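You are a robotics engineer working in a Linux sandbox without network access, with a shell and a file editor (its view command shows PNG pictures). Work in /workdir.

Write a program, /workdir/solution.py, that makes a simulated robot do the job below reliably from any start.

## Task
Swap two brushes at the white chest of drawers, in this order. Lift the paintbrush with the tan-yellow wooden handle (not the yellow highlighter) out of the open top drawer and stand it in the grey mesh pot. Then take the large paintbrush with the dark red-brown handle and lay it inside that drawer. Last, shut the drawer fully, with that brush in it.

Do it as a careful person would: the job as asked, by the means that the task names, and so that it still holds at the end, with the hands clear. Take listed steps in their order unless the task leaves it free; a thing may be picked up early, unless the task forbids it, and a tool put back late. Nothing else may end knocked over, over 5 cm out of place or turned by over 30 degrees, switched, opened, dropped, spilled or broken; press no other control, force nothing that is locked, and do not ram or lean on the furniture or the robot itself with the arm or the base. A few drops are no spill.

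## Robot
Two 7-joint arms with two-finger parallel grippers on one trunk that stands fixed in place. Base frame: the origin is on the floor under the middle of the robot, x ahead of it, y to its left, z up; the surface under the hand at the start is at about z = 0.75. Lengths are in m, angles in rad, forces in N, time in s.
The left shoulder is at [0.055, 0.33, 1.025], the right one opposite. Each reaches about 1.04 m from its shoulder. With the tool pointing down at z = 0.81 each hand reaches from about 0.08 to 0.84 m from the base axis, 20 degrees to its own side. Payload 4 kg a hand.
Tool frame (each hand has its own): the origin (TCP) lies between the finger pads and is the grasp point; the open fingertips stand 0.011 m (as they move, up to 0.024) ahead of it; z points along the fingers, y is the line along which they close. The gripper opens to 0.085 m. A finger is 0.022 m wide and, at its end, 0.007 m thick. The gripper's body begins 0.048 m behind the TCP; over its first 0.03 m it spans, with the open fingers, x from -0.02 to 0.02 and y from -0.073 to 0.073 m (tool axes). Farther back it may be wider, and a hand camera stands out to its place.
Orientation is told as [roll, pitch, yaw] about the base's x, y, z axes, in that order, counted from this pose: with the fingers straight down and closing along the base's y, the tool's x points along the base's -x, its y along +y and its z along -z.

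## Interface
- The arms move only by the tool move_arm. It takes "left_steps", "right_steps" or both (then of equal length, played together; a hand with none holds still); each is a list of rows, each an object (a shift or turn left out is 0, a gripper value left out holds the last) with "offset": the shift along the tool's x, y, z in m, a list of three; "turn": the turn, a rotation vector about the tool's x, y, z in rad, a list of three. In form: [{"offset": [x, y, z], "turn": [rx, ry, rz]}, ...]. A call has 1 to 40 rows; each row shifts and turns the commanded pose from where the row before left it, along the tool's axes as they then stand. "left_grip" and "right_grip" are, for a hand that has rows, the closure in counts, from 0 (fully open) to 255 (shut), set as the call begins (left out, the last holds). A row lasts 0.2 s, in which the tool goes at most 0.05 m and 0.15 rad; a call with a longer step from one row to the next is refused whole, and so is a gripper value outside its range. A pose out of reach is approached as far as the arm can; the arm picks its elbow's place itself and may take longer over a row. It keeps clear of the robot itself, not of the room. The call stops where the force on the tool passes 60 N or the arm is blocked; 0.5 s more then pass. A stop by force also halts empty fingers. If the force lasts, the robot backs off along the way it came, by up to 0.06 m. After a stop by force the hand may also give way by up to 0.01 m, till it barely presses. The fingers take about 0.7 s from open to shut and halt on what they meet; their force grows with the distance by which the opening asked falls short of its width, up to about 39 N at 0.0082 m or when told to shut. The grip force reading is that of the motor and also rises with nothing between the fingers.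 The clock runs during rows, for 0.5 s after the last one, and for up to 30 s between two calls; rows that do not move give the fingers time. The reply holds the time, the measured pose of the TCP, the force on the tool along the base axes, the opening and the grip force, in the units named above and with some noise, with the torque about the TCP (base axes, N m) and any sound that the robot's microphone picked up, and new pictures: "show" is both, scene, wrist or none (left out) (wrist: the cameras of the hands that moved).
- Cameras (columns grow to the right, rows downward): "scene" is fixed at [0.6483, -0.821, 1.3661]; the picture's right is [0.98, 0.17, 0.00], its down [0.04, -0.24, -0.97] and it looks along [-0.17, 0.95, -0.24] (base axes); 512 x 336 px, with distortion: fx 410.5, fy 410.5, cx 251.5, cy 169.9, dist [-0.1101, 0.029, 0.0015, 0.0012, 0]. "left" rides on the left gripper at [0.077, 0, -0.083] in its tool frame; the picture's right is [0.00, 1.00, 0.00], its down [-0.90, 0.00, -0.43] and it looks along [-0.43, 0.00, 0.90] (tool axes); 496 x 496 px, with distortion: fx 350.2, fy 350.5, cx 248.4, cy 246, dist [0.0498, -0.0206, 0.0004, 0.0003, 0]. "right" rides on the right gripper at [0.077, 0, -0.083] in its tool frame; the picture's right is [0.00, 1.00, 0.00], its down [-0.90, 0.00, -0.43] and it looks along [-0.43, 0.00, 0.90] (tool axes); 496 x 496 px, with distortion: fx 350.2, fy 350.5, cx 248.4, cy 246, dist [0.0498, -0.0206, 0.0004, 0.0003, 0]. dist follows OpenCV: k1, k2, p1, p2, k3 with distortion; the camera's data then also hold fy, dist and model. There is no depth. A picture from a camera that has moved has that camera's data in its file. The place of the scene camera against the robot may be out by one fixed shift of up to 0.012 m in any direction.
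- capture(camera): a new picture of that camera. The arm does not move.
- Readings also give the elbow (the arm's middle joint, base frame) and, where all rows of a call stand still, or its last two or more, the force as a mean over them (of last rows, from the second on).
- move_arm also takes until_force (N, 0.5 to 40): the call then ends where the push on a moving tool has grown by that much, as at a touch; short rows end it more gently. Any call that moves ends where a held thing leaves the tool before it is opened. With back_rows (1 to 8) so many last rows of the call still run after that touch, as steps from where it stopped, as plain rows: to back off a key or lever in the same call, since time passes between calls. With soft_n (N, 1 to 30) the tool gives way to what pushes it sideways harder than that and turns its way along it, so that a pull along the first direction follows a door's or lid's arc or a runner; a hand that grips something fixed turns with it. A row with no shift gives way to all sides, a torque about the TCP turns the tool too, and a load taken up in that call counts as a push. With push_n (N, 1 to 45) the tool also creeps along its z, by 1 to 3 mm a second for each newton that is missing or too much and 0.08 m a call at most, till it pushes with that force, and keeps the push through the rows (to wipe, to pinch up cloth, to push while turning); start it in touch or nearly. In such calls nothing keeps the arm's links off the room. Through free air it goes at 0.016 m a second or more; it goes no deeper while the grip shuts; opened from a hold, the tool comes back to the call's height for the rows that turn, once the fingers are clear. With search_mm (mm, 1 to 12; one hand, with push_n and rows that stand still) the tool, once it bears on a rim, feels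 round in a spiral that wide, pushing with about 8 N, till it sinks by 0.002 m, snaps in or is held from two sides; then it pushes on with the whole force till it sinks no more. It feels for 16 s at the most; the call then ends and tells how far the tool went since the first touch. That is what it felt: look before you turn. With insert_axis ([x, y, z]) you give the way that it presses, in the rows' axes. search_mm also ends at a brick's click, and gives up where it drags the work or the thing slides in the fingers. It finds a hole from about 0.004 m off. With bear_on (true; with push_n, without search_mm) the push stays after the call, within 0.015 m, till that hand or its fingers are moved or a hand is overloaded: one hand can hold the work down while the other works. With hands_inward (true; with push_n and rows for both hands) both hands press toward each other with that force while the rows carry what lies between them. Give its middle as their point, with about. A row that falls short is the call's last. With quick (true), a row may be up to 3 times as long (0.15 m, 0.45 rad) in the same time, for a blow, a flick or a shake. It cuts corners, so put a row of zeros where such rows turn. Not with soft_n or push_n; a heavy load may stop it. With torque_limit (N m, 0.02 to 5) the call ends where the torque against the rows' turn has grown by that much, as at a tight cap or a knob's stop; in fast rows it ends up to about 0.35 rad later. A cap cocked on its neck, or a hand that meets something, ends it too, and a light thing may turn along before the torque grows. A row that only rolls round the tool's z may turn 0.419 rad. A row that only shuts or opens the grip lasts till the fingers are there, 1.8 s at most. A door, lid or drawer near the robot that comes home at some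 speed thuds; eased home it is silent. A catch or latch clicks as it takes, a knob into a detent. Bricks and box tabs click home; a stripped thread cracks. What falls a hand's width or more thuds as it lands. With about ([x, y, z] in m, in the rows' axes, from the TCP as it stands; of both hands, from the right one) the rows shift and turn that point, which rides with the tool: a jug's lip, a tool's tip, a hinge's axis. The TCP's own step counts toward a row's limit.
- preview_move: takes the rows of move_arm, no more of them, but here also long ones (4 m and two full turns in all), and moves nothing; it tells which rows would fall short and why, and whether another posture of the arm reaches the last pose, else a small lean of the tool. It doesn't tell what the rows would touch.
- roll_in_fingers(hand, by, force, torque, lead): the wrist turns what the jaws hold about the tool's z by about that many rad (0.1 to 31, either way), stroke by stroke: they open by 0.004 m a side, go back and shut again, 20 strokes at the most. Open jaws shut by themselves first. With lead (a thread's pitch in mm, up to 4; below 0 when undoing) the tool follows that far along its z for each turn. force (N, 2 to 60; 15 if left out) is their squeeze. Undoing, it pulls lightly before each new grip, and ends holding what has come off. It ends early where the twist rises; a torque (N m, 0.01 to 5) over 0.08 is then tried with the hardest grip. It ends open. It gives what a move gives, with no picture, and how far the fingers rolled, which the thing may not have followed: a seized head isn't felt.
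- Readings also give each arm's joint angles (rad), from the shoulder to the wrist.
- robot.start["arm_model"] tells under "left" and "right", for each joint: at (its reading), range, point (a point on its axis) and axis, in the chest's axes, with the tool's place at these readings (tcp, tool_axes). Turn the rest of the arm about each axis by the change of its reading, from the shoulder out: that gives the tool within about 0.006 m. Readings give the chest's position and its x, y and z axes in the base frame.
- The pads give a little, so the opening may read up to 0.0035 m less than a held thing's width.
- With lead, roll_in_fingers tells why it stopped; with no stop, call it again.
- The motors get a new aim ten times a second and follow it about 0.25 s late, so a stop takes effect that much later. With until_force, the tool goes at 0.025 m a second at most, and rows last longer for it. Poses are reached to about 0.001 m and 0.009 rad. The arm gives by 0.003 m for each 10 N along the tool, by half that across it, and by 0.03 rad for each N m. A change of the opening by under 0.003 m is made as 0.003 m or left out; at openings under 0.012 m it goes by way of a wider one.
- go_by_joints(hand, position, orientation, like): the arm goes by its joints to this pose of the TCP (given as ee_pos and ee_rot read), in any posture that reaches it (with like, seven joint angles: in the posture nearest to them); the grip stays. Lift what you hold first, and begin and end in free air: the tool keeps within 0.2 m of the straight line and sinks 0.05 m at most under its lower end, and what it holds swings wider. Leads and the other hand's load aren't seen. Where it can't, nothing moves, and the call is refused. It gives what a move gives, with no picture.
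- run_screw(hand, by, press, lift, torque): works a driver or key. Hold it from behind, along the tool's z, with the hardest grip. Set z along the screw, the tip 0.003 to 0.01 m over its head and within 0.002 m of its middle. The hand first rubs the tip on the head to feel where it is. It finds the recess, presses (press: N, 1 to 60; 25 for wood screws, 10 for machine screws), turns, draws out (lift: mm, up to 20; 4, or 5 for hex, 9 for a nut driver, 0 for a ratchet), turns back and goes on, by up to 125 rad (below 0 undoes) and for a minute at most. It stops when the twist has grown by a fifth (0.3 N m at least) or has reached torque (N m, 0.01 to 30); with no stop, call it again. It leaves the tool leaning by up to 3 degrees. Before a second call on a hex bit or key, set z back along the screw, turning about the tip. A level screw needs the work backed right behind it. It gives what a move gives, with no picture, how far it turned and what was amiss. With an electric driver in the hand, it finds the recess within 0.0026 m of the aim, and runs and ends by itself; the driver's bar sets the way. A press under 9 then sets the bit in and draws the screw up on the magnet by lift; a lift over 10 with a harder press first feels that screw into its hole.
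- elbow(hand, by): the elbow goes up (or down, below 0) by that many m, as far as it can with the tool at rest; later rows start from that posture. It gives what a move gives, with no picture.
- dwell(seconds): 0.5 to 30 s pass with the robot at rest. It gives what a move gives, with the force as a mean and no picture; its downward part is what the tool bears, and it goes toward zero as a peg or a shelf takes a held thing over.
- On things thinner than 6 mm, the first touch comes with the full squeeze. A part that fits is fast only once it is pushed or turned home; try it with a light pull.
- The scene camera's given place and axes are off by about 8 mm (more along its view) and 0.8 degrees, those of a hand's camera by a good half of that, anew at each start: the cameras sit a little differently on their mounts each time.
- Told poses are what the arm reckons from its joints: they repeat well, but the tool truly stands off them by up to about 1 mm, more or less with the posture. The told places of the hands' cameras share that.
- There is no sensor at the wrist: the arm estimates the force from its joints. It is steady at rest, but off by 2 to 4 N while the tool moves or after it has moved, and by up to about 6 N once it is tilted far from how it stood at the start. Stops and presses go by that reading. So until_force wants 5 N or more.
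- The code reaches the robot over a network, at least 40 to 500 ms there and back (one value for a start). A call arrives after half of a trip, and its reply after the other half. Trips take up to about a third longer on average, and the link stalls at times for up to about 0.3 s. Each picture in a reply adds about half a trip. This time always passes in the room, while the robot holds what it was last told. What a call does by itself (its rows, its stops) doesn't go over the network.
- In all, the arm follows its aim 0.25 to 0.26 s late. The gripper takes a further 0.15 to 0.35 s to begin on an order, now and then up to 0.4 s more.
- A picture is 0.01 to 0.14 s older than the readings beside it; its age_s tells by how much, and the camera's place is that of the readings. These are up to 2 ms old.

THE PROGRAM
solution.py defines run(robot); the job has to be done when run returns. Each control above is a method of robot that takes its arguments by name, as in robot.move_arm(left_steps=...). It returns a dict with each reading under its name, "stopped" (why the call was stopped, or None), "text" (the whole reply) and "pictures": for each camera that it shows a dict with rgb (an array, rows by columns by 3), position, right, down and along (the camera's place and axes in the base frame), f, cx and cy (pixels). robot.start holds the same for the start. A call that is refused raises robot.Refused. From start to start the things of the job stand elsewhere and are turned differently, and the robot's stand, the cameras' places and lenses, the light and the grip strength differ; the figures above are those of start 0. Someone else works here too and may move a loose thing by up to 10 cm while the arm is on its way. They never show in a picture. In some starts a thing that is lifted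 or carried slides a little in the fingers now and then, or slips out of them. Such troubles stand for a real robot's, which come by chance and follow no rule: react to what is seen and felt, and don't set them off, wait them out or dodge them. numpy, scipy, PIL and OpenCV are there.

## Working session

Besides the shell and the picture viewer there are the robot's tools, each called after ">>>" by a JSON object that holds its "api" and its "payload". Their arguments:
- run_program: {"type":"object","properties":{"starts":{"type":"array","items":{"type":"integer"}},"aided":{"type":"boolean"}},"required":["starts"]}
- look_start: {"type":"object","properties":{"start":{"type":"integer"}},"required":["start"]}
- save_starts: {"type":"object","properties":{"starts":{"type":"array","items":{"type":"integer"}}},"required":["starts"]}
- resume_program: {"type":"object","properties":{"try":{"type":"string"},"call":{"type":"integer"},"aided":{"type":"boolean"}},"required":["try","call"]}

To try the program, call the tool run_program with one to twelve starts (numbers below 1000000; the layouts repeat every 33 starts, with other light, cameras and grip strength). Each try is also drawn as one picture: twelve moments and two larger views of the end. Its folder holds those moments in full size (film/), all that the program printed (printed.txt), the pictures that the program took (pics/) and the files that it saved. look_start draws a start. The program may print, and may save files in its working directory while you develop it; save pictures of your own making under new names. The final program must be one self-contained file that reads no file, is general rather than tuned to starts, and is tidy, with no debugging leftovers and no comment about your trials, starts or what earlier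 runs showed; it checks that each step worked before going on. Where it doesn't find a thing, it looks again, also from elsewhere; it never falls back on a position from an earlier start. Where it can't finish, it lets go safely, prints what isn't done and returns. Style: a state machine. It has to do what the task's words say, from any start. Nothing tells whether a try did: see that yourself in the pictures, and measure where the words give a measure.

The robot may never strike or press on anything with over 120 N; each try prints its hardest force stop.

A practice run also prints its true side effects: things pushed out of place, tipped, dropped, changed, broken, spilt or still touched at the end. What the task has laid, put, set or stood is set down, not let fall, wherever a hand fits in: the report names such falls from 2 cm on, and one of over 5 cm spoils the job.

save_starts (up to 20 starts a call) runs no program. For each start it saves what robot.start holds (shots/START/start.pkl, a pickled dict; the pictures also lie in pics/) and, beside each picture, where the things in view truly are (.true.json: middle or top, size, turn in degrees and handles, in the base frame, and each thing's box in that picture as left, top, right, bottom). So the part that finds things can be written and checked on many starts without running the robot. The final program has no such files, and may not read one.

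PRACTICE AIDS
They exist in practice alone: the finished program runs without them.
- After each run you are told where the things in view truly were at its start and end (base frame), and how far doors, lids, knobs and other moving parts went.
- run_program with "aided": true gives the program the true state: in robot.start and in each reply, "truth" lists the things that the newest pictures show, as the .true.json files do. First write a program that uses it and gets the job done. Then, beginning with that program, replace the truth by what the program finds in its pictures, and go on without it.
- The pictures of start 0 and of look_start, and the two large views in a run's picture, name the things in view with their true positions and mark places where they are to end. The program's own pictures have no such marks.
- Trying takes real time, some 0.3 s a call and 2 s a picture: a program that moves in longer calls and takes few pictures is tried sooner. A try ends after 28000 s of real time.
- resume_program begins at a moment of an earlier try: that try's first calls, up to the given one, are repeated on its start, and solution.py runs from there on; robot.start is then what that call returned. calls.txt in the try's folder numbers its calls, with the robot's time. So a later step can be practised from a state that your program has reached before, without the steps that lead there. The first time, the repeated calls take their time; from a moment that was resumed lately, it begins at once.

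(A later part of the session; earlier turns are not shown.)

```bash
cd /workdir && cat src/c_motion.py
```

```text
# ---------------------------------------------------------------- the hands and the room

FULLY_OPEN, PINCH_OPENING, RELEASE_OPENING, RETAKE_OPENING = 0.085, 0.021, 0.03, 0.046
TOUCH_FORCE = 7.0
HOVER = 0.045
FINGER_HALF_WIDTH = 0.011
PUSHING_EDGE = np.array([-FINGER_HALF_WIDTH, 0.0, fingertip(0.0)])
CAMERA_AIM = turn([0, 1, 0], -15.0) @ UP

# Postures that leave the wrist free to turn the way the job needs it.
HOME = {"left": (Pose(np.array([0.33, 0.25, 1.24]), tool_axes()),
                 [-0.2, 0.3, -1.0, 1.2, 0.3, 1.9, 2.6]),
        "right": (Pose(np.array([0.37, -0.335, 1.24]), tool_axes(6.0)),
                  [-0.6, 0.45, -1.3, 1.2, 0.4, 1.9, 2.5])}


class Hand:
    def __init__(self, robot, name):
        self.robot, self.name = robot, name
        self.mount_error, self.open_pictures = np.zeros(4), []
        self.update(robot.start)
        self.first_view = self.view(robot.start["pictures"][name])
        model = robot.start["arm_model"][name]
        shoulder, elbow, wrist = np.array(model["point"])[1::2]
        self.shoulder = robot.start["chest position"] + shoulder @ np.array(robot.start["chest axes"])
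        self.arm_length = np.linalg.norm(elbow - shoulder) + np.linalg.norm(wrist - elbow)
        self.hand_length = np.linalg.norm(model["tcp"] - wrist)

    def update(self, reply):
        rotation = Rotation.from_euler("xyz", reply[f"{self.name}_ee_rot"]).as_matrix()
        self.pose = Pose(np.array(reply[f"{self.name}_ee_pos"], float), rotation @ TOOL_DOWN)
        self.opening = reply[f"{self.name}_opening"]
        self.reply, self.stopped = reply, reply["stopped"]
        self.heard = str(reply.get("heard", ""))

    def rows(self, poses, step, swing):
        rows, last = [], self.pose
        for goal in poses:
            for pose in last.path(goal, step, swing):
                rows.append({"offset": last.local(pose.position).tolist(),
                             "turn": Rotation.from_matrix(last.axes.T @ pose.axes).as_rotvec().tolist()})
                last = pose
        return rows

    def is_near(self, pose):
        """Whether the wrist of this pose lies within the arm's length."""
        wrist = pose.position - self.hand_length * pose.axes[:, 2]
        return np.linalg.norm(wrist - self.shoulder) < self.arm_length - 0.012

    def reaches(self, poses):
        if not all(self.is_near(pose) for pose in poses):
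            return False
        try:
            reply = self.robot.preview_move(**{f"{self.name}_steps": self.rows(poses, 0.5, 1.0)})
        except self.robot.Refused:
            return False
        return "fall short" not in reply["text"]

    def send(self, rows, **options):
        for first in range(0, len(rows), 40):
            self.update(self.robot.move_arm(**{f"{self.name}_steps": rows[first:first + 40]}, **options))
            if self.stopped:
                return

    def move(self, poses, step=0.03, swing=0.1):
        """Go through the poses in free air; it is a failure not to arrive."""
        self.send(self.rows(poses, step, swing))
        distance, angle = self.pose.gap(poses[-1])
        if self.stopped or distance > 0.008 or angle > 0.06:
            raise Failure(self.stopped or f"the {self.name} hand fell short by {distance:.3f} m")

    def feel(self, poses, step, force=TOUCH_FORCE):
        """Go slowly through the poses until something is touched; True if it was."""
        self.send(self.rows(poses, step, 0.04), until_force=force)
        return bool(self.stopped)

    def grip(self, opening):
        if opening == 0 or abs(opening - self.opening) > 0.003:
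            self.send([{}], **{f"{self.name}_grip": round(255 * (1 - opening / FULLY_OPEN))})

    def go_home(self):
        pose, joints = HOME[self.name]
        orientation = Rotation.from_matrix(pose.axes @ TOOL_DOWN).as_euler("xyz")
        try:
            self.update(self.robot.go_by_joints(hand=self.name, position=pose.position.tolist(),
                                                orientation=orientation.tolist(), like=joints))
        except self.robot.Refused:
            self.move([pose])

    def view(self, picture):
        """The first pictures with open fingers also serve to measure the camera's mount."""
        if self.opening > FULLY_OPEN - 0.002 and len(self.open_pictures) < 4:
            self.open_pictures.append(picture)
            error = measure_mount(self.open_pictures, self.opening)
            if error is not None:
                self.mount_error = error
        return View(picture, self.opening, self.mount_error)

    def look(self):
        return self.view(self.robot.capture(camera=self.name)["pictures"][self.name])


def camera_pose(target, axes, distance):
    """The hand's pose that puts the target into the open part of its camera's picture."""
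    return Pose(target - axes @ (distance * CAMERA_AIM + CAMERA_ON_TOOL.position), axes)


def box_points(x_range, y_range, z_range):
    ticks = [np.linspace(low, high, 2 + int((high - low) / 0.016))
             for low, high in (x_range, y_range, z_range)]
    return np.array(list(itertools.product(*ticks)))


def hand_body():
    """Points on the gripper, its cameras and the wrist, in the tool's frame."""
    ring = np.array([heading(angle) for angle in range(0, 360, 24)])
    wrist = [(0.04 if z > -0.2 else 0.046) * ring + z * UP for z in np.arange(-0.085, -0.36, -0.018)]
    return np.vstack(wrist + [box_points((-0.02, 0.02), (-0.07, 0.07), (-0.078, -0.055)),
                              box_points((-0.02, 0.02), (-0.05, 0.05), (-0.05, -0.025)),
                              box_points((0.064, 0.099), (-0.016, 0.016), (-0.113, -0.078)),
                              box_points((0.04, 0.082), (-0.046, 0.046), (-0.172, -0.128)),
                              box_points((-0.055, -0.03), (-0.019, 0.019), (-0.121, -0.078))])


@lru_cache(maxsize=64)
def finger_points(opening):
    finger = box_points((-FINGER_HALF_WIDTH, FINGER_HALF_WIDTH), (opening / 2, opening / 2 + 0.008),
                        (-0.02, fingertip(opening)))
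    return np.vstack([finger, finger * [1, -1, 1]])


HAND_BODY = hand_body()
PINCHING_TIPS = np.array([(x, side * (PINCH_OPENING / 2 + y), fingertip(PINCH_OPENING))
                          for x in (-0.01, 0.0, 0.01) for y in (0.0015, 0.0065) for side in (-1, 1)])


def hand_points(opening, load):
    """Points on the hand and its load, and the room that each of them needs."""
    parts = [(HAND_BODY, 0.009), (finger_points(opening), 0.004)]
    if load is not None:
        parts.append((load.points(), BRUSH_RADIUS + 0.005))
    return (np.vstack([points for points, _ in parts]),
            np.concatenate([np.full(len(points), room) for points, room in parts]))


def outside(excess):
    """Signed distance to a solid, from how far points lie beyond each of its bounds."""
    return np.linalg.norm(np.maximum(excess, 0), axis=1) + np.minimum(excess.max(1), 0)


class Room:
    """The solids that the hand and its load have to keep clear of."""

    def __init__(self, chest):
        self.chest = chest
        self.pot = None
        self.standing = None

    def boxes(self):
        outer, inner = self.chest.outer_u, self.chest.inner_u
        back = inner + DRAWER_DEPTH
        return np.array([
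            [(0.0, -TOP_HALF_WIDTH, -TOP_THICKNESS), (TOP_DEPTH, TOP_HALF_WIDTH, 0.0)],
            [(outer, -FRONT_HALF_WIDTH, FRONT_BOTTOM_W), (inner, FRONT_HALF_WIDTH, FRONT_TOP_W)],
            [(inner, -FRONT_HALF_WIDTH, FRONT_BOTTOM_W), (back, FRONT_HALF_WIDTH, FLOOR_W)],
            [(inner, -FRONT_HALF_WIDTH, FLOOR_W), (back, -SIDE_INNER_V, SIDE_TOP_W)],
            [(inner, SIDE_INNER_V, FLOOR_W), (back, FRONT_HALF_WIDTH, SIDE_TOP_W)],
            [(back, -TOP_HALF_WIDTH, -1.0), (TOP_DEPTH, TOP_HALF_WIDTH, 0.0)],
            [(TOP_DEPTH, -1.0, -1.0), (1.0, 1.0, 1.0)]])

    def clearance(self, points):
        """Distance of each point to the nearest solid; below zero inside one."""
        local = self.chest.frame.local(points)
        distances = [outside(np.maximum(low - local, local - high)) for low, high in self.boxes()]
        if self.pot is not None:
            x, y, z = (points - self.pot).T
            distances.append(outside(np.column_stack([np.hypot(x, y) - POT_RADIUS, z - POT_HEIGHT])))
        if self.standing is not None:
            distances.append(self.standing.distance_to(points) - 2 * BRUSH_RADIUS)
        return np.min(distances, 0)

    def fits(self, pose, opening, load=None):
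        """Whether the hand, with a brush given in its own frame, has room at the pose."""
        points, needed = hand_points(opening, load)
        return (self.clearance(pose.world(points)) >= needed).all()

    def is_free(self, poses, opening, load=None):
        """Whether it can pass through the poses; what is tight at the first may stay as tight."""
        points, needed = hand_points(opening, load)
        needed = np.minimum(needed, self.clearance(poses[0].world(points)) - 0.001)
        path = [pose for a, b in zip(poses, poses[1:]) for pose in a.path(b, 0.015, 0.1)]
        return all((self.clearance(pose.world(points)) >= needed).all() for pose in path)

    def way_out(self, contact, opening, load=None):
        """Poses that lead from a pose on the top or in the drawer up into free air, or None."""
        chest = self.chest
        rise = chest.at(0, 0, 0.07)[2] - contact.position[2]
        slides = [0.0, -0.02, -0.04, 0.02, -0.07, -0.1]
        if load is not None:
            middle_u = chest.frame.local(load.carried_to(contact).middle)[0]
            slides = (chest.inner_u / 2 - middle_u) * np.array([1.0, 0.6, 0.0])
        for slant in (UP, contact.axes[:, 2] / contact.axes[2, 2]):
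            start, raised = contact.shifted(0.012 * slant), contact.shifted(HOVER * slant)
            if not (self.fits(start, opening) and self.is_free([start, raised], opening, load)):
                continue
            if rise < 0.1:
                return [raised]
            for slide in slides:
                slid = raised.shifted(slide * chest.frame.axes[:, 0])
                poses = [raised, slid, slid.shifted((rise - HOVER) * UP)]
                if self.is_free(poses, opening, load):
                    return poses
        return None

    def routes(self, start, goal, opening, load=None):
        """Free ways between two poses: straight, over the top, or by a point over the drawer."""
        side = np.clip(self.chest.frame.local((start.position + goal.position) / 2)[1], -0.15, 0.05)
        hub = self.chest.at(-0.17, side, 0.16)
        level = max(start.position[2], goal.position[2])
        ways = [[goal]]
        for height in (level, level + 0.05):
            raised = [pose.shifted((height - pose.position[2]) * UP) for pose in (start, goal)]
            ways.append(raised + [goal])
        ways.append([Pose(hub, start.axes), Pose(hub, goal.axes), goal])
        rotation = Rotation.from_matrix(start.axes.T @ goal.axes).as_rotvec()
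        for twist in (360, -360):
            ways.append([Pose(hub, start.axes @ Rotation.from_rotvec(share * rotation).as_matrix()
                              @ turn(UP, share * twist)) for share in np.linspace(0, 1, 7)] + [goal])
        return (way for way in ways if self.is_free([start] + way, opening, load))


@dataclass(frozen=True)
class Pinch:
    """A way to pinch a lying brush.

    hold is the distance from its foot; side is 1 with the camera toward the foot, else -1;
    the wrist leans toward the camera's side and banks round the brush, both in degrees.
    """
    hold: float
    side: int
    lean: float
    bank: float

    def pose(self, brush):
        """The hand's pose, with the fingertips down to what the brush lies on."""
        along = -self.side * brush.direction
        closing = unit(np.cross(along, UP))
        upright = np.column_stack([along, closing, np.cross(along, closing)])
        axes = upright @ turn([1, 0, 0], self.bank) @ turn([0, 1, 0], -self.lean)
        lowest = (finger_points(PINCH_OPENING) @ axes[2]).min()
        return Pose(brush.at(self.hold) - (BRUSH_RADIUS + lowest) / axes[2, 2] * axes[:, 2], axes)


@dataclass(frozen=True)
class Roll:
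    """A way to roll a lying brush sideways by a distance, under the end face of the shut fingers.

    hold is the distance from its foot; side is 1 with the camera trailing, else -1;
    the wrist leans ahead by lean degrees, away from what lies behind the brush.
    """
    hold: float
    toward: np.ndarray
    distance: float
    side: int
    lean: float

    @property
    def face(self):
        """The direction along the fingers' end face, from its trailing to its leading edge."""
        return turn(np.cross(UP, self.toward), self.lean) @ self.toward

    @property
    def stroke(self):
        return self.distance * (self.toward + self.face)

    def pose(self, brush):
        """The hand's pose at the start; the stroke ends before the leading edge meets the floor."""
        axes = tool_axes(-self.side * self.lean, bearing(self.side * self.toward))
        over_floor = BRUSH_RADIUS * (1 - axes[2, 2]) - 0.001
        last_touch = max(-0.009, FINGER_HALF_WIDTH - over_floor / max(-self.face[2], 0.01))
        middle = brush.at(self.hold) - min(last_touch + self.distance, 0.008) * self.face
        return Pose(middle - (BRUSH_RADIUS + fingertip(0.0)) * axes[:, 2], axes)


def carrying_pose(load, goal, fingers_toward):
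    """The hand's pose that brings its load to the goal, with the closing line level."""
    closing = np.array([0.0, 1.0, 0.0])
    in_hand = np.column_stack([load.direction, closing, np.cross(load.direction, closing)])
    level = unit(np.cross(goal.direction, UP))
    options = [np.column_stack([goal.direction, across, np.cross(goal.direction, across)]) @ in_hand.T
               for across in (level, -level)]
    axes = max(options, key=lambda option: option[:, 2] @ fingers_toward)
    return Pose(goal.foot - axes @ load.foot, axes)


def levelled(load):
    """A load that sits too steeply to be laid flat, as the floor will turn it in the fingers."""
    slant = np.degrees(np.arcsin(load.direction[2]))
    back = turn([0, 1, 0], np.sign(load.direction[0]) * (slant - np.clip(slant, -40, 40)))
    return Brush(load.kind, PAD_POINT + back @ (load.foot - PAD_POINT), back @ load.direction)


def pushing_pose(chest, v, opening):
    """The pose in which the shut fingers' tips bear on the drawer's front at this opening."""
    axes = tool_axes(np.interp(opening, (0.02, 0.16), (45.0, 12.0)), chest.yaw)
    tip = chest.at(FRONT_SHUT_U - opening, v, FRONT_TOP_W - 0.025)
    return Pose(tip - axes @ PUSHING_EDGE, axes)
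```

```bash
cd /workdir && sed -n 1,420p src/d_job.py
```

```text
# ---------------------------------------------------------------- the job

class State(Enum):
    SURVEY = "measure the chest and find the pot"
    FIND = "find the brush"
    ROLL = "roll the brush out of a tight spot"
    PICK = "pick the brush up"
    INSPECT = "see how the brush sits in the fingers"
    STAND = "stand the brush in the pot"
    RETAKE = "take a fallen brush that stands or leans"
    LAY = "lay the brush in the drawer"
    REVIEW = "check what is done"
    SHUT = "shut the drawer"
    RECOVER = "back out"
    GIVE_UP = "let go safely"
    END = "end"


GOALS = {TAN: "stand the tan brush in the pot",
         RED: "lay the red-brown brush in the drawer",
         State.SHUT: "shut the drawer"}
MOST_VISITS = 20
SAME_PLACE = 0.012
WITHDRAWAL = 0.08
OVER_POT, OVER_TOP = (POT_HEIGHT + 0.025) * UP, (0.025 - FLOOR_W) * UP

# High over anything in front of the robot: position and tilt of the left hand.
LOOKOUTS = [((0.45, 0.25, 1.21), 3), ((0.52, 0.15, 1.19), 12), ((0.40, 0.05, 1.22), 0),
            ((0.40, 0.40, 1.22), 0), ((0.58, 0.25, 1.24), 25), ((0.30, 0.15, 1.24), -10)]
# Places of the chest to search: u, v, w, the hand's tilt and the camera's distance.
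SEARCH = [(-0.13, -0.05, FLOOR_W, -8, 0.50), (0.10, -0.15, 0.0, 25, 0.36), (0.10, 0.15, 0.0, 25, 0.36),
          (-0.15, 0.17, FLOOR_W, -8, 0.38), (-0.15, -0.2, FLOOR_W, -8, 0.38),
          (0.0, -0.15, FLOOR_W, 20, 0.46), (0.0, 0.15, FLOOR_W, 20, 0.46),
          (0.25, -0.2, 0.0, 40, 0.42), (0.25, 0.1, 0.0, 40, 0.42)]
# Where the right camera may stand: its hand's tilt and yaw, and its distance.
STANDPOINTS = [(45, 55, 0.38), (50, 42, 0.36), (35, 68, 0.38), (58, 55, 0.34), (35, 35, 0.40)]
# Side and lean of a Roll in which the hand's camera has the brush in sight.
ROLL_POSTURES = [(1, 0), (1, 12), (1, 22), (-1, 0), (-1, 12), (-1, 22), (-1, 30), (-1, 40)]


class Job:
    def __init__(self, robot):
        self.left, self.right = Hand(robot, "left"), Hand(robot, "right")
        self.room = None
        self.kind = TAN             # the brush whose turn it is
        self.brush = None           # where that brush lies
        self.load = None            # how it sits in the left hand, while it is held
        self.set_down = False       # whether the hand has set it down since it was last picked up
        self.around_brush = None    # clutter beside the lying brush
        self.in_drawer = None       # clutter on the drawer's floor
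        self.bad_poses = []         # where a grasp or a setting down went wrong
        self.way_back = []          # from the present contact up into free air
        self.done = set()
        self.visits = Counter()

    def run(self):
        state = State.SURVEY
        while state is not State.END:
            self.visits[state, self.kind] += 1
            if self.visits[state, self.kind] > MOST_VISITS and state is not State.RECOVER:
                state = State.GIVE_UP
            try:
                state = getattr(self, state.name.lower())()
            except (Failure, self.left.robot.Refused) as failure:
                print(f"Could not {state.value}: {failure}.")
                state = {State.SURVEY: State.END, State.RECOVER: State.GIVE_UP,
                         State.GIVE_UP: State.END}.get(state, State.RECOVER)
        missing = [words for goal, words in GOALS.items() if goal not in self.done]
        print("Not done: " + "; ".join(missing) + "." if missing else "The job is done.")

    @property
    def chest(self):
        return self.room.chest

    # ------------------------------------------------------------ states

    def survey(self):
        self.right.go_home()
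        self.left.go_home()
        views = [self.left.first_view, self.left.look()]
        for position, tilt in LOOKOUTS:
            pose = Pose(np.array(position), tool_axes(tilt))
            if not self.left.reaches([pose]):
                continue
            self.left.move([pose])
            views.append(self.left.look())
            chest = fit_chest(views[-4:]) if len(views) >= 4 else None
            if chest is not None:
                break
        else:
            raise Failure("no chest with an open drawer is in sight")
        self.room = Room(chest)
        if not any(self.note_pot(view) for view in itertools.chain(views[::-1], self.search())):
            raise Failure("the pot is nowhere in sight")
        self.room.chest = fit_chest(views[-4:], self.feel_top(views[-1]))
        self.room.pot[2] = self.chest.frame.position[2]
        return State.FIND

    def find(self):
        self.park_right()
        for count, view in enumerate(self.search()):
            hidden = partial(self.chest.hides, view.camera.position)
            if count == 0:
                self.in_drawer = Clutter(view, self.chest.drawer_sheet(), hidden)
            self.note_pot(view)
            level = [self.chest.drawer_sheet(BRUSH_RADIUS), self.chest.top_sheet(BRUSH_RADIUS)]
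            guesses = (find_brush(view, self.kind, sheet, hidden)
                       for sheet in itertools.chain(level, self.chest.slanting_sheets()))
            for rough in itertools.islice(filter(None, guesses), 3):
                brush = self.measure(rough)
                if brush is not None:
                    return self.found(brush)
        print(f"The {self.kind.name} is nowhere in sight.")
        return State.REVIEW if self.visits[State.FIND, self.kind] < 4 else State.GIVE_UP

    def found(self, brush):
        """What to do next about the lying brush."""
        if self.brush is None or brush.gap(self.brush) > SAME_PLACE:
            self.bad_poses = []
        self.brush = brush
        if brush.is_steep:
            return State.RETAKE
        if not self.chest.holds(brush.points()):
            return State.PICK
        if self.kind is RED and (self.set_down or self.visits[State.FIND, RED] >= MOST_VISITS - 2):
            if not self.set_down:
                print("The red-brown brush stays where it fell, inside the drawer.")
            self.done.add(RED)
            return State.REVIEW
        beside = self.around_brush.at(brush.flanks((-0.016, -0.013, -0.01, 0.01, 0.013, 0.016)), 0.0015)
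        hemmed_in = np.median(beside.max(1)) > 0.85
        return State.ROLL if len(self.bad_poses) % 3 == (0 if hemmed_in else 2) else State.PICK

    def roll(self):
        left = self.left
        left.grip(0.0)
        roll, way_in, way_out, route = self.plan_roll()
        self.approach(roll, way_in, route)
        pressed = left.pose.shifted(0.0015 * left.pose.axes[:, 2])
        left.feel([pressed, pressed.shifted(roll.stroke)], 0.003, 2 * TOUCH_FORCE)
        self.way_back = way_out
        self.back_out()
        return State.FIND

    def pick(self):
        left = self.left
        left.grip(PINCH_OPENING)
        plan = self.plan_pinch()
        if plan is None:
            return State.ROLL
        pinch, way_in, route = plan
        brush = self.approach(pinch, way_in, route)
        last_seen = find_brush_near(left.look(), brush, self.chest, brush.direction) or brush
        if last_seen.distance_to(left.pose.world(PAD_POINT)) > 0.011:
            raise Failure("it is not between the fingers")
        self.take(brush)
        self.way_back = self.room.way_out(left.pose, PINCH_OPENING, self.load) or way_in
        self.back_out()
        return State.INSPECT

    def inspect(self):
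        left, chest = self.left, self.chest
        nearest = np.clip(chest.frame.local(left.pose.position)[1], -0.21, 0.0)

        def over_drawer(axes, v=nearest, w=0.08):
            return Pose(chest.at(chest.inner_u / 2, v, w) - axes @ self.load.middle * [1, 1, 0], axes)

        if chest.frame.local(left.pose.position)[0] > 0:
            self.go(over_drawer(left.pose.axes))
        poses = [over_drawer(tool_axes(0.0, chest.yaw + yaw), *place)
                 for yaw in (-10, -45, 135, 170) for place in ((nearest, 0.08), (-0.1, 0.13))]
        if not any(map(self.go, sorted(poses, key=lambda pose: left.pose.gap(pose)[1]))):
            raise Failure("there is no way to the right hand's camera")
        for view in self.observe(left.pose.position):
            load = find_held_brush(view, self.load, left.pose)
            if load is not None:
                self.load = load
                return State.STAND if self.kind is TAN else State.LAY
        print(f"The {self.kind.name} does not show between the fingers.")
        return State.LAY

    def stand(self):
        left, room = self.left, self.room
        for attempt in range(6):
            plan = self.plan_stand()
            if plan is None:
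                print("The brush cannot be stood in the pot as it is held.")
                return State.LAY
            seat, route = plan
            correction = self.load.carried_to(route[-1]).gap(self.load.carried_to(left.pose))
            left.move(route)
            if attempt > 0 and correction < 0.008:
                break
            self.watch_pot_and_load()
        else:
            raise Failure("the brush and the pot do not keep still")
        self.way_back = route[-1:]
        if self.lower(seat, 0.0) > 0.03:
            raise Failure("the brush met something on its way in")
        pot = room.pot
        if self.note_pot(self.right.look()) and np.linalg.norm(room.pot - pot) > 0.025:
            raise Failure("the pot has moved")
        self.way_back = [left.pose.shifted(-WITHDRAWAL * seat.axes[:, 2])]
        room.standing = self.load.carried_to(left.pose)
        self.let_go(RELEASE_OPENING)
        return State.REVIEW

    def retake(self):
        left = self.left
        left.grip(RETAKE_OPENING)
        grasp, lifted, route = self.plan_retake()
        self.bad_poses.append(grasp)
        left.move(route)
        self.way_back = route[-1:]
        if left.feel([grasp], 0.004):
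            raise Failure("the hand met something")
        self.take(self.brush)
        self.way_back = [lifted]
        self.back_out()
        return State.STAND if self.kind is TAN else State.INSPECT

    def lay(self):
        self.park_right()
        contact, way_in, route = self.plan_lay()
        self.bad_poses.append(contact)
        self.left.move(route)
        self.descend(way_in)
        if self.lower(contact, 0.01) > 0.01 and self.visits[State.LAY, self.kind] < 5:
            raise Failure("the brush came down on something")
        self.let_go(PINCH_OPENING)
        return State.FIND

    def review(self):
        self.park_right()
        self.room.standing = self.see_into_pot()
        if self.room.standing is None:
            self.done.discard(TAN)
            self.kind = TAN
            return State.FIND
        if self.kind is TAN and not self.set_down:
            if self.visits[State.RETAKE, TAN] < MOST_VISITS // 2:
                return self.found(self.room.standing)
            print("The tan brush stays as it fell, standing in the pot.")
        self.done.add(TAN)
        if self.kind is TAN:
            self.kind, self.set_down = RED, False
        return State.SHUT if RED in self.done else State.FIND

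    def shut(self):
        left = self.left
        left.grip(0.0)
        v, route = self.plan_push()
        left.move(route)
        self.way_back = [left.pose]
        if left.feel([pushing_pose(self.chest, v, self.chest.opening + 0.03)], 0.005, 10):
            raise Failure("the hand met something in front of the drawer")
        try:
            for force in (15, 28, 40):
                clicked = self.push(v, force)
                if clicked:
                    break
                left.move([left.pose.shifted(-0.006 * self.chest.frame.axes[:, 0])])
        finally:
            clear = left.pose.shifted(-0.06 * self.chest.frame.axes[:, 0] + 0.01 * UP)
            self.way_back = [clear, clear.shifted(0.17 * UP)]
        left.move([left.pose.shifted(-0.02 * self.chest.frame.axes[:, 0])])
        self.push(v, TOUCH_FORCE, slow_from=0.03)
        if self.chest.opening > (0.012 if clicked else 0.005):
            raise Failure(f"it stays open by {self.chest.opening:.3f} m")
        self.done.add(State.SHUT)
        self.back_out()
        left.grip(FULLY_OPEN)
        return State.END

    def recover(self):
        left = self.left
        for _ in range(2):
            with suppress(Failure):
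                self.back_out()
        self.way_back = []
        if self.load is not None and left.opening < 0.004:
            print(f"The {self.kind.name} has slipped out of the fingers.")
            self.load = None
        if self.load is not None:
            return State.INSPECT
        self.park_right()
        if self.visits[State.RECOVER, self.kind] % 4 == 0 and self.go(HOME["left"][0]):
            left.go_home()
        if {TAN, RED} <= self.done:
            return State.SHUT
        return State.REVIEW if self.kind is TAN and self.visits[State.STAND, TAN] else State.FIND

    def give_up(self):
        """Set down what the hand holds, in the drawer or else right under it, and get clear."""
        left = self.left
        with suppress(Failure):
            self.back_out()
            if self.load is not None:
                self.lay()
        if self.load is not None:
            self.way_back = self.way_back or [left.pose]
            left.feel([left.pose.shifted(-0.4 * UP)], 0.005)
            left.grip(PINCH_OPENING)
        self.back_out()
        return State.END

    # ------------------------------------------------------------ moving

    def route(self, goal, then=()):
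        """A free way for the left hand to the goal, from which it also reaches the poses after it."""
        left = self.left
        if all(left.is_near(pose) for pose in [goal, *then]):
            for way in self.room.routes(left.pose, goal, left.opening, self.load):
                if left.reaches([*way, *then]):
                    return way
        return None

    def go(self, goal):
        way = self.route(goal)
        if way is not None:
            self.left.move(way)
        return way is not None

    def approach(self, contact, way_in, route):
        """Bring the fingers down as a Pinch or a Roll asks, after a last look; the brush as seen then."""
        left, planned = self.left, contact.pose(self.brush)
        self.bad_poses.append(planned)
        left.move(route)
        self.descend(way_in)
        brush = find_brush_near(left.look(), self.brush, self.chest, self.brush.direction)
        if brush is None or brush.gap(self.brush) > SAME_PLACE:
            raise Failure("it is not where it was")
        goal = contact.pose(brush)
        left.move([goal.shifted(way_in[0].position - planned.position)])
        if self.lower(goal, 0.005) > 0.004:
            raise Failure("a finger came down on something")
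        return brush

    def descend(self, way_in):
        """Go down the way; a leaning hand feels along it, as its arm comes near the chest."""
        self.way_back = way_in
        if -way_in[0].axes[2, 2] > np.cos(np.radians(20)):
            self.left.move(way_in[::-1], step=0.02)
        elif self.left.feel(way_in[::-1], 0.005, 2 * TOUCH_FORCE):
            self.check_hold()
            raise Failure("the hand met something on its way down")

    def lower(self, goal, beyond):
        """Feel along the straight line to the goal and a little beyond; how far short it stopped."""
        back = unit(self.left.pose.position - goal.position)
        if not self.left.feel([goal.shifted(0.012 * back)], 0.004):
            self.left.feel([goal.shifted(-beyond * back)], 0.0015)
        self.check_hold()
        return (self.left.pose.position - goal.position) @ back

    def feel_top(self, view):
        """The height of the chest's top, felt at a bare spot near its front edge."""
        chest, left = self.chest, self.left
        clutter = Clutter(view, chest.top_sheet(), partial(chest.hides, view.camera.position))
        spots = chest.sheet((0.04, 0.09), (-0.24, 0.25), 0.0, 0.02).reshape(-1, 3)
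        cost = 10 * clutter.at(spots, 0.02) + np.linalg.norm(spots - left.shoulder, axis=1)
        left.grip(PINCH_OPENING)
        for spot in spots[np.argsort(cost)]:
            contact = Pose(spot + fingertip(PINCH_OPENING) * UP, tool_axes(0.0, chest.yaw))
            way_in = self.room.way_out(contact, PINCH_OPENING)
            if way_in and self.go(way_in[0]):
                self.way_back = way_in
                short, touched = self.lower(contact, 0.025), left.stopped
                self.back_out()
                if not touched:
                    break
                return spot[2] + short
        raise Failure("the chest's top cannot be felt where it was seen")

    def back_out(self):
        """Follow what is left of the way back into free air."""
        if self.way_back:
            height = self.left.pose.position[2]
            ahead = [pose for pose in self.way_back[:-1] if pose.position[2] > height - 0.01]
            self.left.move(ahead + self.way_back[-1:], step=0.015)
        self.way_back = []

    def take(self, brush):
        """Shut the fingers on the brush."""
        left, opening = self.left, self.left.opening
        left.grip(0.0)
        width = left.opening
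        if not 0.004 < width < 0.0135:
            left.grip(max(opening, width + 0.004))
            raise Failure(f"the fingers shut to {width:.3f} m, which is not one brush's width")
        load = brush.seen_from(left.pose)
        self.load = Brush(self.kind, load.foot * [1, 0, 1], unit(load.direction * [1, 0, 1]))
        self.set_down = False
        self.bad_poses.pop()
        if self.kind is TAN:
            self.room.standing = None

    def check_hold(self):
        empty = self.left.opening < 0.004 or "left the tool" in str(self.left.stopped)
        if self.load is not None and empty:
            raise Failure("the fingers are empty")

    def let_go(self, opening):
        self.left.send([{}])
        self.check_hold()
        self.left.grip(opening)
        self.load, self.set_down = None, True
        self.back_out()

    def push(self, v, force, slow_from=0.02):
        """Push the drawer in, easing it home; True if its catch clicked."""
        left, start = self.left, self.opening_at_fingertips()
        poses = [pushing_pose(self.chest, v, opening) for opening in np.arange(slow_from, start, 0.02)]
        if not (poses and left.feel(poses[::-1], 0.005, force)):
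            left.feel([pushing_pose(self.chest, v, -0.012)], 0.0015, force)
        self.room.chest = replace(self.chest, opening=max(self.opening_at_fingertips(), 0.0))
        return "click" in left.heard
```

```bash
cd /workdir && sed -n 420,900p src/d_job.py; cat build.sh ed.py tt.sh
```

```text
    def opening_at_fingertips(self):
        return FRONT_SHUT_U - self.chest.frame.local(self.left.pose.world(PUSHING_EDGE))[0]

    def park_right(self):
        pose = HOME["right"][0]
        if self.right.pose.gap(pose)[0] > 0.01:
            self.right.move([pose], step=0.04, swing=0.13)

    # ------------------------------------------------------------ looking

    def search(self):
        """Views of the left camera all over the drawer and the top."""
        self.left.grip(FULLY_OPEN)
        for u, v, w, tilt, distance in SEARCH:
            if self.go(camera_pose(self.chest.at(u, v, w), tool_axes(tilt, self.chest.yaw), distance)):
                yield self.left.look()

    def observe(self, target):
        """Views of the right camera on a point, from one standpoint after another."""
        right = self.right
        for tilt, yaw, distance in STANDPOINTS:
            pose = camera_pose(target, tool_axes(tilt, self.chest.yaw + yaw), distance)
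            if self.room.is_free([right.pose, pose], right.opening) and right.reaches([pose]):
                right.move([pose], step=0.04, swing=0.13)
                self.left.update(right.reply)
                self.check_hold()
                yield right.look()

    def note_pot(self, view):
        """Take the pot's place from the view, if it shows the pot."""
        room, pot = self.room, find_pot(view, self.chest, self.room.pot)
        if pot is None:
            return False
        if room.standing is not None:
            room.standing = replace(room.standing, foot=room.standing.foot + pot - room.pot)
        room.pot = pot
        return True

    def measure(self, rough):
        """The brush from closer by and from two sides; None if it is not confirmed."""
        chest = self.chest
        poses = [camera_pose(rough.middle + shift * rough.across, tool_axes(tilt, chest.yaw), 0.34)
                 for tilt in (0, 20, -15, 35, 50) for shift in (-0.055, 0.055, -0.12, 0.12)]

        def unseen(pose):
            """How much of the brush is covered or foreshortened from there."""
            eye = pose.world(CAMERA_ON_TOOL.position)
            end_on = unit(rough.middle - eye) @ rough.direction
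            return chest.hides(eye, rough.points()).sum() + round(6 * end_on ** 4)

        views, misses = [], 0
        for pose in sorted(poses, key=unseen):
            eye = pose.world(CAMERA_ON_TOOL.position)
            same_side = any(parallax(rough, eye, view.camera.position) < 12 for view in views)
            if same_side or not self.go(pose):
                continue
            view = self.left.look()
            if find_brush_near(view, rough, chest):
                views.append(view)
            else:
                misses += 1
            if len(views) == 2 or misses == 3:
                break
        brush = triangulate(views, rough, chest) if len(views) == 2 else None
        if brush is None or not chest.bears(brush.points()):
            return None
        floor = chest.surface_under(brush.middle)
        plane = Pose(np.append(brush.middle[:2], floor), np.eye(3))
        self.around_brush = Clutter(views[0], grid(plane, (-0.15, 0.15), (-0.15, 0.15), 0.001),
                                    partial(chest.hides, views[0].camera.position))
        return brush.settled(floor + BRUSH_RADIUS)

    def watch_pot_and_load(self):
        for view in self.observe(self.room.pot + 0.12 * UP):
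            load = find_held_brush(view, self.load, self.left.pose)
            if self.note_pot(view) and load is not None:
                self.load = load
                return
        raise Failure("the pot and the brush do not show together")

    def see_into_pot(self):
        """The tan brush standing in the pot, from two sides; None if it is not there."""
        self.left.grip(FULLY_OPEN)
        views = []
        for tilt, yaw in ((40, 15), (40, -25), (50, -5), (30, 35), (55, -35)):
            axes = tool_axes(tilt, self.chest.yaw + yaw)
            if self.go(camera_pose(self.room.pot + 0.07 * UP, axes, 0.33)):
                view = self.left.look()
                if self.note_pot(view):
                    views.append(view)
            standing = find_standing_brush(views[-2:], TAN, self.room.pot) if len(views) >= 2 else None
            if standing is not None or len(views) == 3:
                return standing
        return None

    # ------------------------------------------------------------ planning

    def shunned(self, pose):
        """How near a pose is to those that went wrong."""
        gaps = np.array([pose.gap(other) for other in self.bad_poses]).reshape(-1, 2)
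        return np.exp(-((gaps / [0.025, 0.6]) ** 2).sum(1)).sum()

    def twist(self, pose):
        """Degrees by which the wrist is turned from the middle of its range."""
        return abs((bearing(-pose.axes[:, 0]) - self.chest.yaw - 40 + 180) % 360 - 180)

    def plan_pinch(self):
        """The best pinch that has room, the way into it, and the route to that way's top; or None."""
        kind = self.kind

        def cost(pinch, grasp, crowding):
            slant = (pinch.lean / (12 if pinch.lean > 0 else 18)) ** 2 + (pinch.bank / 5) ** 2
            clear_of_rim = pinch.hold > POT_HEIGHT + 0.022 + 0.0007 * max(pinch.side * pinch.lean, 0)
            return (abs(pinch.hold - kind.hold) / 0.02 + slant + self.twist(grasp) / 60 + 5 * crowding
                    + 3 * self.shunned(grasp) + 5 * (kind is TAN and not clear_of_rim))

        holds = np.arange(kind.hold - 0.098, kind.handle + 0.02, 0.007)
        pinches = [Pinch(*choice) for choice in
                   itertools.product(holds, (1, -1), range(-40, 41, 8), range(-10, 11, 5))]
        grasps = [pinch.pose(self.brush) for pinch in pinches]
        tips = np.array([grasp.world(PINCHING_TIPS) for grasp in grasps])
        costs = list(map(cost, pinches, grasps, self.around_brush.at(tips, 0.0015).mean(1)))
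        for index in np.argsort(costs):
            grasp = grasps[index]
            way_in = self.left.is_near(grasp) and self.room.way_out(grasp, PINCH_OPENING)
            way_out = way_in and self.room.way_out(grasp, PINCH_OPENING, self.brush.seen_from(grasp))
            route = way_out and self.route(way_in[-1], way_in[::-1] + [grasp] + way_out)
            if route:
                return pinches[index], way_in, route
        return None

    def plan_roll(self):
        """The roll toward the brush's freer side, the ways into and out of it, and the route there."""
        brush, room = self.brush, self.room
        options = []
        for hold, way in itertools.product(np.arange(0.05, self.kind.handle, 0.02), (1, -1)):
            ahead = self.around_brush.at(brush.flanks(way * np.arange(0.01, 0.031, 0.004)), 0.0015)
            behind = self.around_brush.at(brush.at([hold]) - 0.012 * way * brush.across, 0.004)
            place_cost = 10 * ahead.mean() + behind.sum() + abs(hold - 0.11) / 0.04
            for distance, (side, lean) in itertools.product((0.016, 0.011, 0.007, 0.004), ROLL_POSTURES):
                roll = Roll(hold, way * brush.across, distance, side, lean)
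                start = roll.pose(brush)
                options.append((place_cost + lean / 12 - distance / 0.003 + self.twist(start) / 60
                                + 2 * self.shunned(start), roll, start))
        for _, roll, start in sorted(options, key=lambda option: option[0]):
            end = start.shifted(roll.stroke)
            way_in = room.fits(start.shifted(0.004 * UP + 0.001 * roll.toward), 0.0) and room.way_out(start, 0.0)
            way_out = way_in and room.way_out(end, 0.0)
            route = way_out and self.route(way_in[-1], way_in[::-1] + [start, end] + way_out)
            if route:
                return roll, way_in, way_out, route
        self.bad_poses.append(options[0][2])
        raise Failure("the hand has no room over it")

    def plan_stand(self):
        """The hand's pose with the brush seated in the pot, and the route to right over it; or None."""
        room = self.room
        for lean, swing in itertools.product((20, 12, 25), (0, -20, 20, -40)):
            away = np.tan(np.radians(lean)) * heading(bearing(room.pot - self.left.shoulder) + swing)
            # The foot ends just over the bottom, so as not to shove the light pot.
            foot = room.pot + (POT_BOTTOM + 0.003) * UP - 0.5 * POT_HEIGHT * away
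            seat = carrying_pose(self.load, Brush(self.kind, foot, unit(UP + away)), away)
            entry, withdrawn = seat.shifted(OVER_POT), seat.shifted(-WITHDRAWAL * seat.axes[:, 2])
            if (room.fits(seat.shifted(-0.003 * UP), RELEASE_OPENING)
                    and room.is_free([entry, seat, withdrawn], RELEASE_OPENING)):
                route = self.route(entry, [seat, withdrawn])
                if route:
                    return seat, route
        return None

    def plan_retake(self):
        """The poses that take the steep brush and lift it clear, and the route to before it."""
        room, brush = self.room, self.brush
        rising = unit(brush.direction * [1, 1, 0] * brush.direction[2])
        low_end = brush.points()[:, 2].min()
        lift = 0.008 * rising + (OVER_POT if low_end > room.pot[2] - TOP_THICKNESS else OVER_TOP)
        ahead = bearing(brush.middle - self.left.shoulder)
        options = []
        for shift, tilt, swing in itertools.product(np.arange(-0.072, 0.017, 0.008), range(-15, 76, 15),
                                                    (0, -25, 25, -50, 50)):
            natural = tool_axes(tilt, ahead + swing)
            closing = unit(np.cross(brush.direction, natural[:, 2]))
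            closing *= np.sign(closing @ natural[:, 1])
            axes = np.column_stack([np.cross(closing, natural[:, 2]), closing, natural[:, 2]])
            grasp = Pose(brush.at(self.kind.hold + 0.005 + shift) - 0.008 * axes[:, 2], axes)
            cost = (3 * abs(brush.direction @ axes[:, 2]) + abs(closing[2]) + abs(swing) / 60
                    + 40 * abs(shift) + self.shunned(grasp))
            options.append((cost, grasp))
        for _, grasp in sorted(options, key=lambda option: option[0]):
            before, lifted = grasp.shifted(-WITHDRAWAL * grasp.axes[:, 2]), grasp.shifted(lift)
            if (room.fits(before, RETAKE_OPENING) and room.is_free([before, grasp], RETAKE_OPENING)
                    and Room(self.chest).is_free([grasp, lifted], RETAKE_OPENING)):
                route = self.route(before, [grasp, lifted])
                if route:
                    return grasp, lifted, route
        raise Failure("the hand has no room to take it")

    def plan_lay(self):
        """The pose that lays the brush where the drawer's floor is freest, and the ways to it."""
        chest, kind, load = self.chest, self.kind, levelled(self.load)
        goals = []
        for shift, v, angle in itertools.product((0.0, -0.03, 0.03), np.arange(-0.28, 0.29, 0.02),
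                                                 range(0, 360, 15)):
            direction = heading(chest.yaw + angle)
            middle = chest.at(chest.inner_u / 2 + shift, v, FLOOR_W + BRUSH_RADIUS)
            goals.append(Brush(kind, middle - kind.length / 2 * direction, direction))
        points = np.array([goal.points() for goal in goals])
        crowding = self.in_drawer.at(points, 0.015).max(1)
        u, v, _ = chest.frame.local(points).T
        slack = np.min([u - chest.inner_u, -u, SIDE_INNER_V - np.abs(v)], axis=(0, 1))
        options = []
        for goal, crowded, room_left in zip(goals, crowding, slack):
            contact = carrying_pose(load, goal, -UP)
            lowest = contact.world(finger_points(self.left.opening))[:, 2].min()
            contact = contact.shifted(max(goal.foot[2] - BRUSH_RADIUS - lowest, 0.0) * UP)
            distance, angle = self.left.pose.gap(contact)
            cost = 20 * crowded + 3 * ramp(room_left, 0.045, 0.015) + angle + 2 * distance
            if room_left > 0.015:
                options.append((cost + 5 * self.shunned(contact), contact))
        for _, contact in sorted(options, key=lambda option: option[0]):
            way_in = self.room.way_out(contact, PINCH_OPENING, load)
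            route = way_in and self.route(way_in[-1], way_in[::-1] + [contact])
            if route:
                return contact, way_in, route
        raise Failure("the hand finds no room in the drawer")

    def plan_push(self):
        """Where along the drawer's front to push, and the route to a pose over that place."""
        for v in (-0.13, -0.06, -0.26, 0.0, 0.1):
            poses = [pushing_pose(self.chest, v, opening)
                     for opening in np.linspace(self.chest.opening + 0.03, -0.012, 8)]
            route = self.route(poses[0].shifted(0.1 * UP), poses)
            if route:
                return v, route
        raise Failure("the hand cannot follow the drawer")


def run(robot):
    Job(robot).run()
#!/bin/bash
cd /workdir
cat src/a_head.py src/b_vision.py src/c_motion.py src/d_job.py > core.py
if [ "$1" = dev ]; then cat core.py dev.py > solution.py; else cp core.py solution.py; fi
python -m pyflakes core.py 2>/dev/null; python -c "import ast;ast.parse(open('solution.py').read())"; wc -l solution.py
A,B,C,D='src/a_head.py','src/b_vision.py','src/c_motion.py','src/d_job.py'
def sub(path, old, new):
    s=open(path).read(); assert s.count(old)==1,(path,old[:60],s.count(old)); open(path,'w').write(s.replace(old,new))
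def between(path, a, b, new):
    s=open(path).read(); i=s.index(a); j=s.index(b,i) if b else len(s); open(path,'w').write(s[:i]+new+s[j:])
#!/bin/bash
# tt.sh RUN [regex]: compact trace
grep -a "${2:-^==\|^!!\|MOVED\|FORCED\|plan_\|lower\|triang\|left the tool\|blocked\|60 N}" runs/$1/trace.txt | sed 's/ F \[.*E \[[^]]*\]//; s/stopped in row [0-9]* (left hand): //; s/; the comman.*//; s/  */ /g' | cut -c1-125
```

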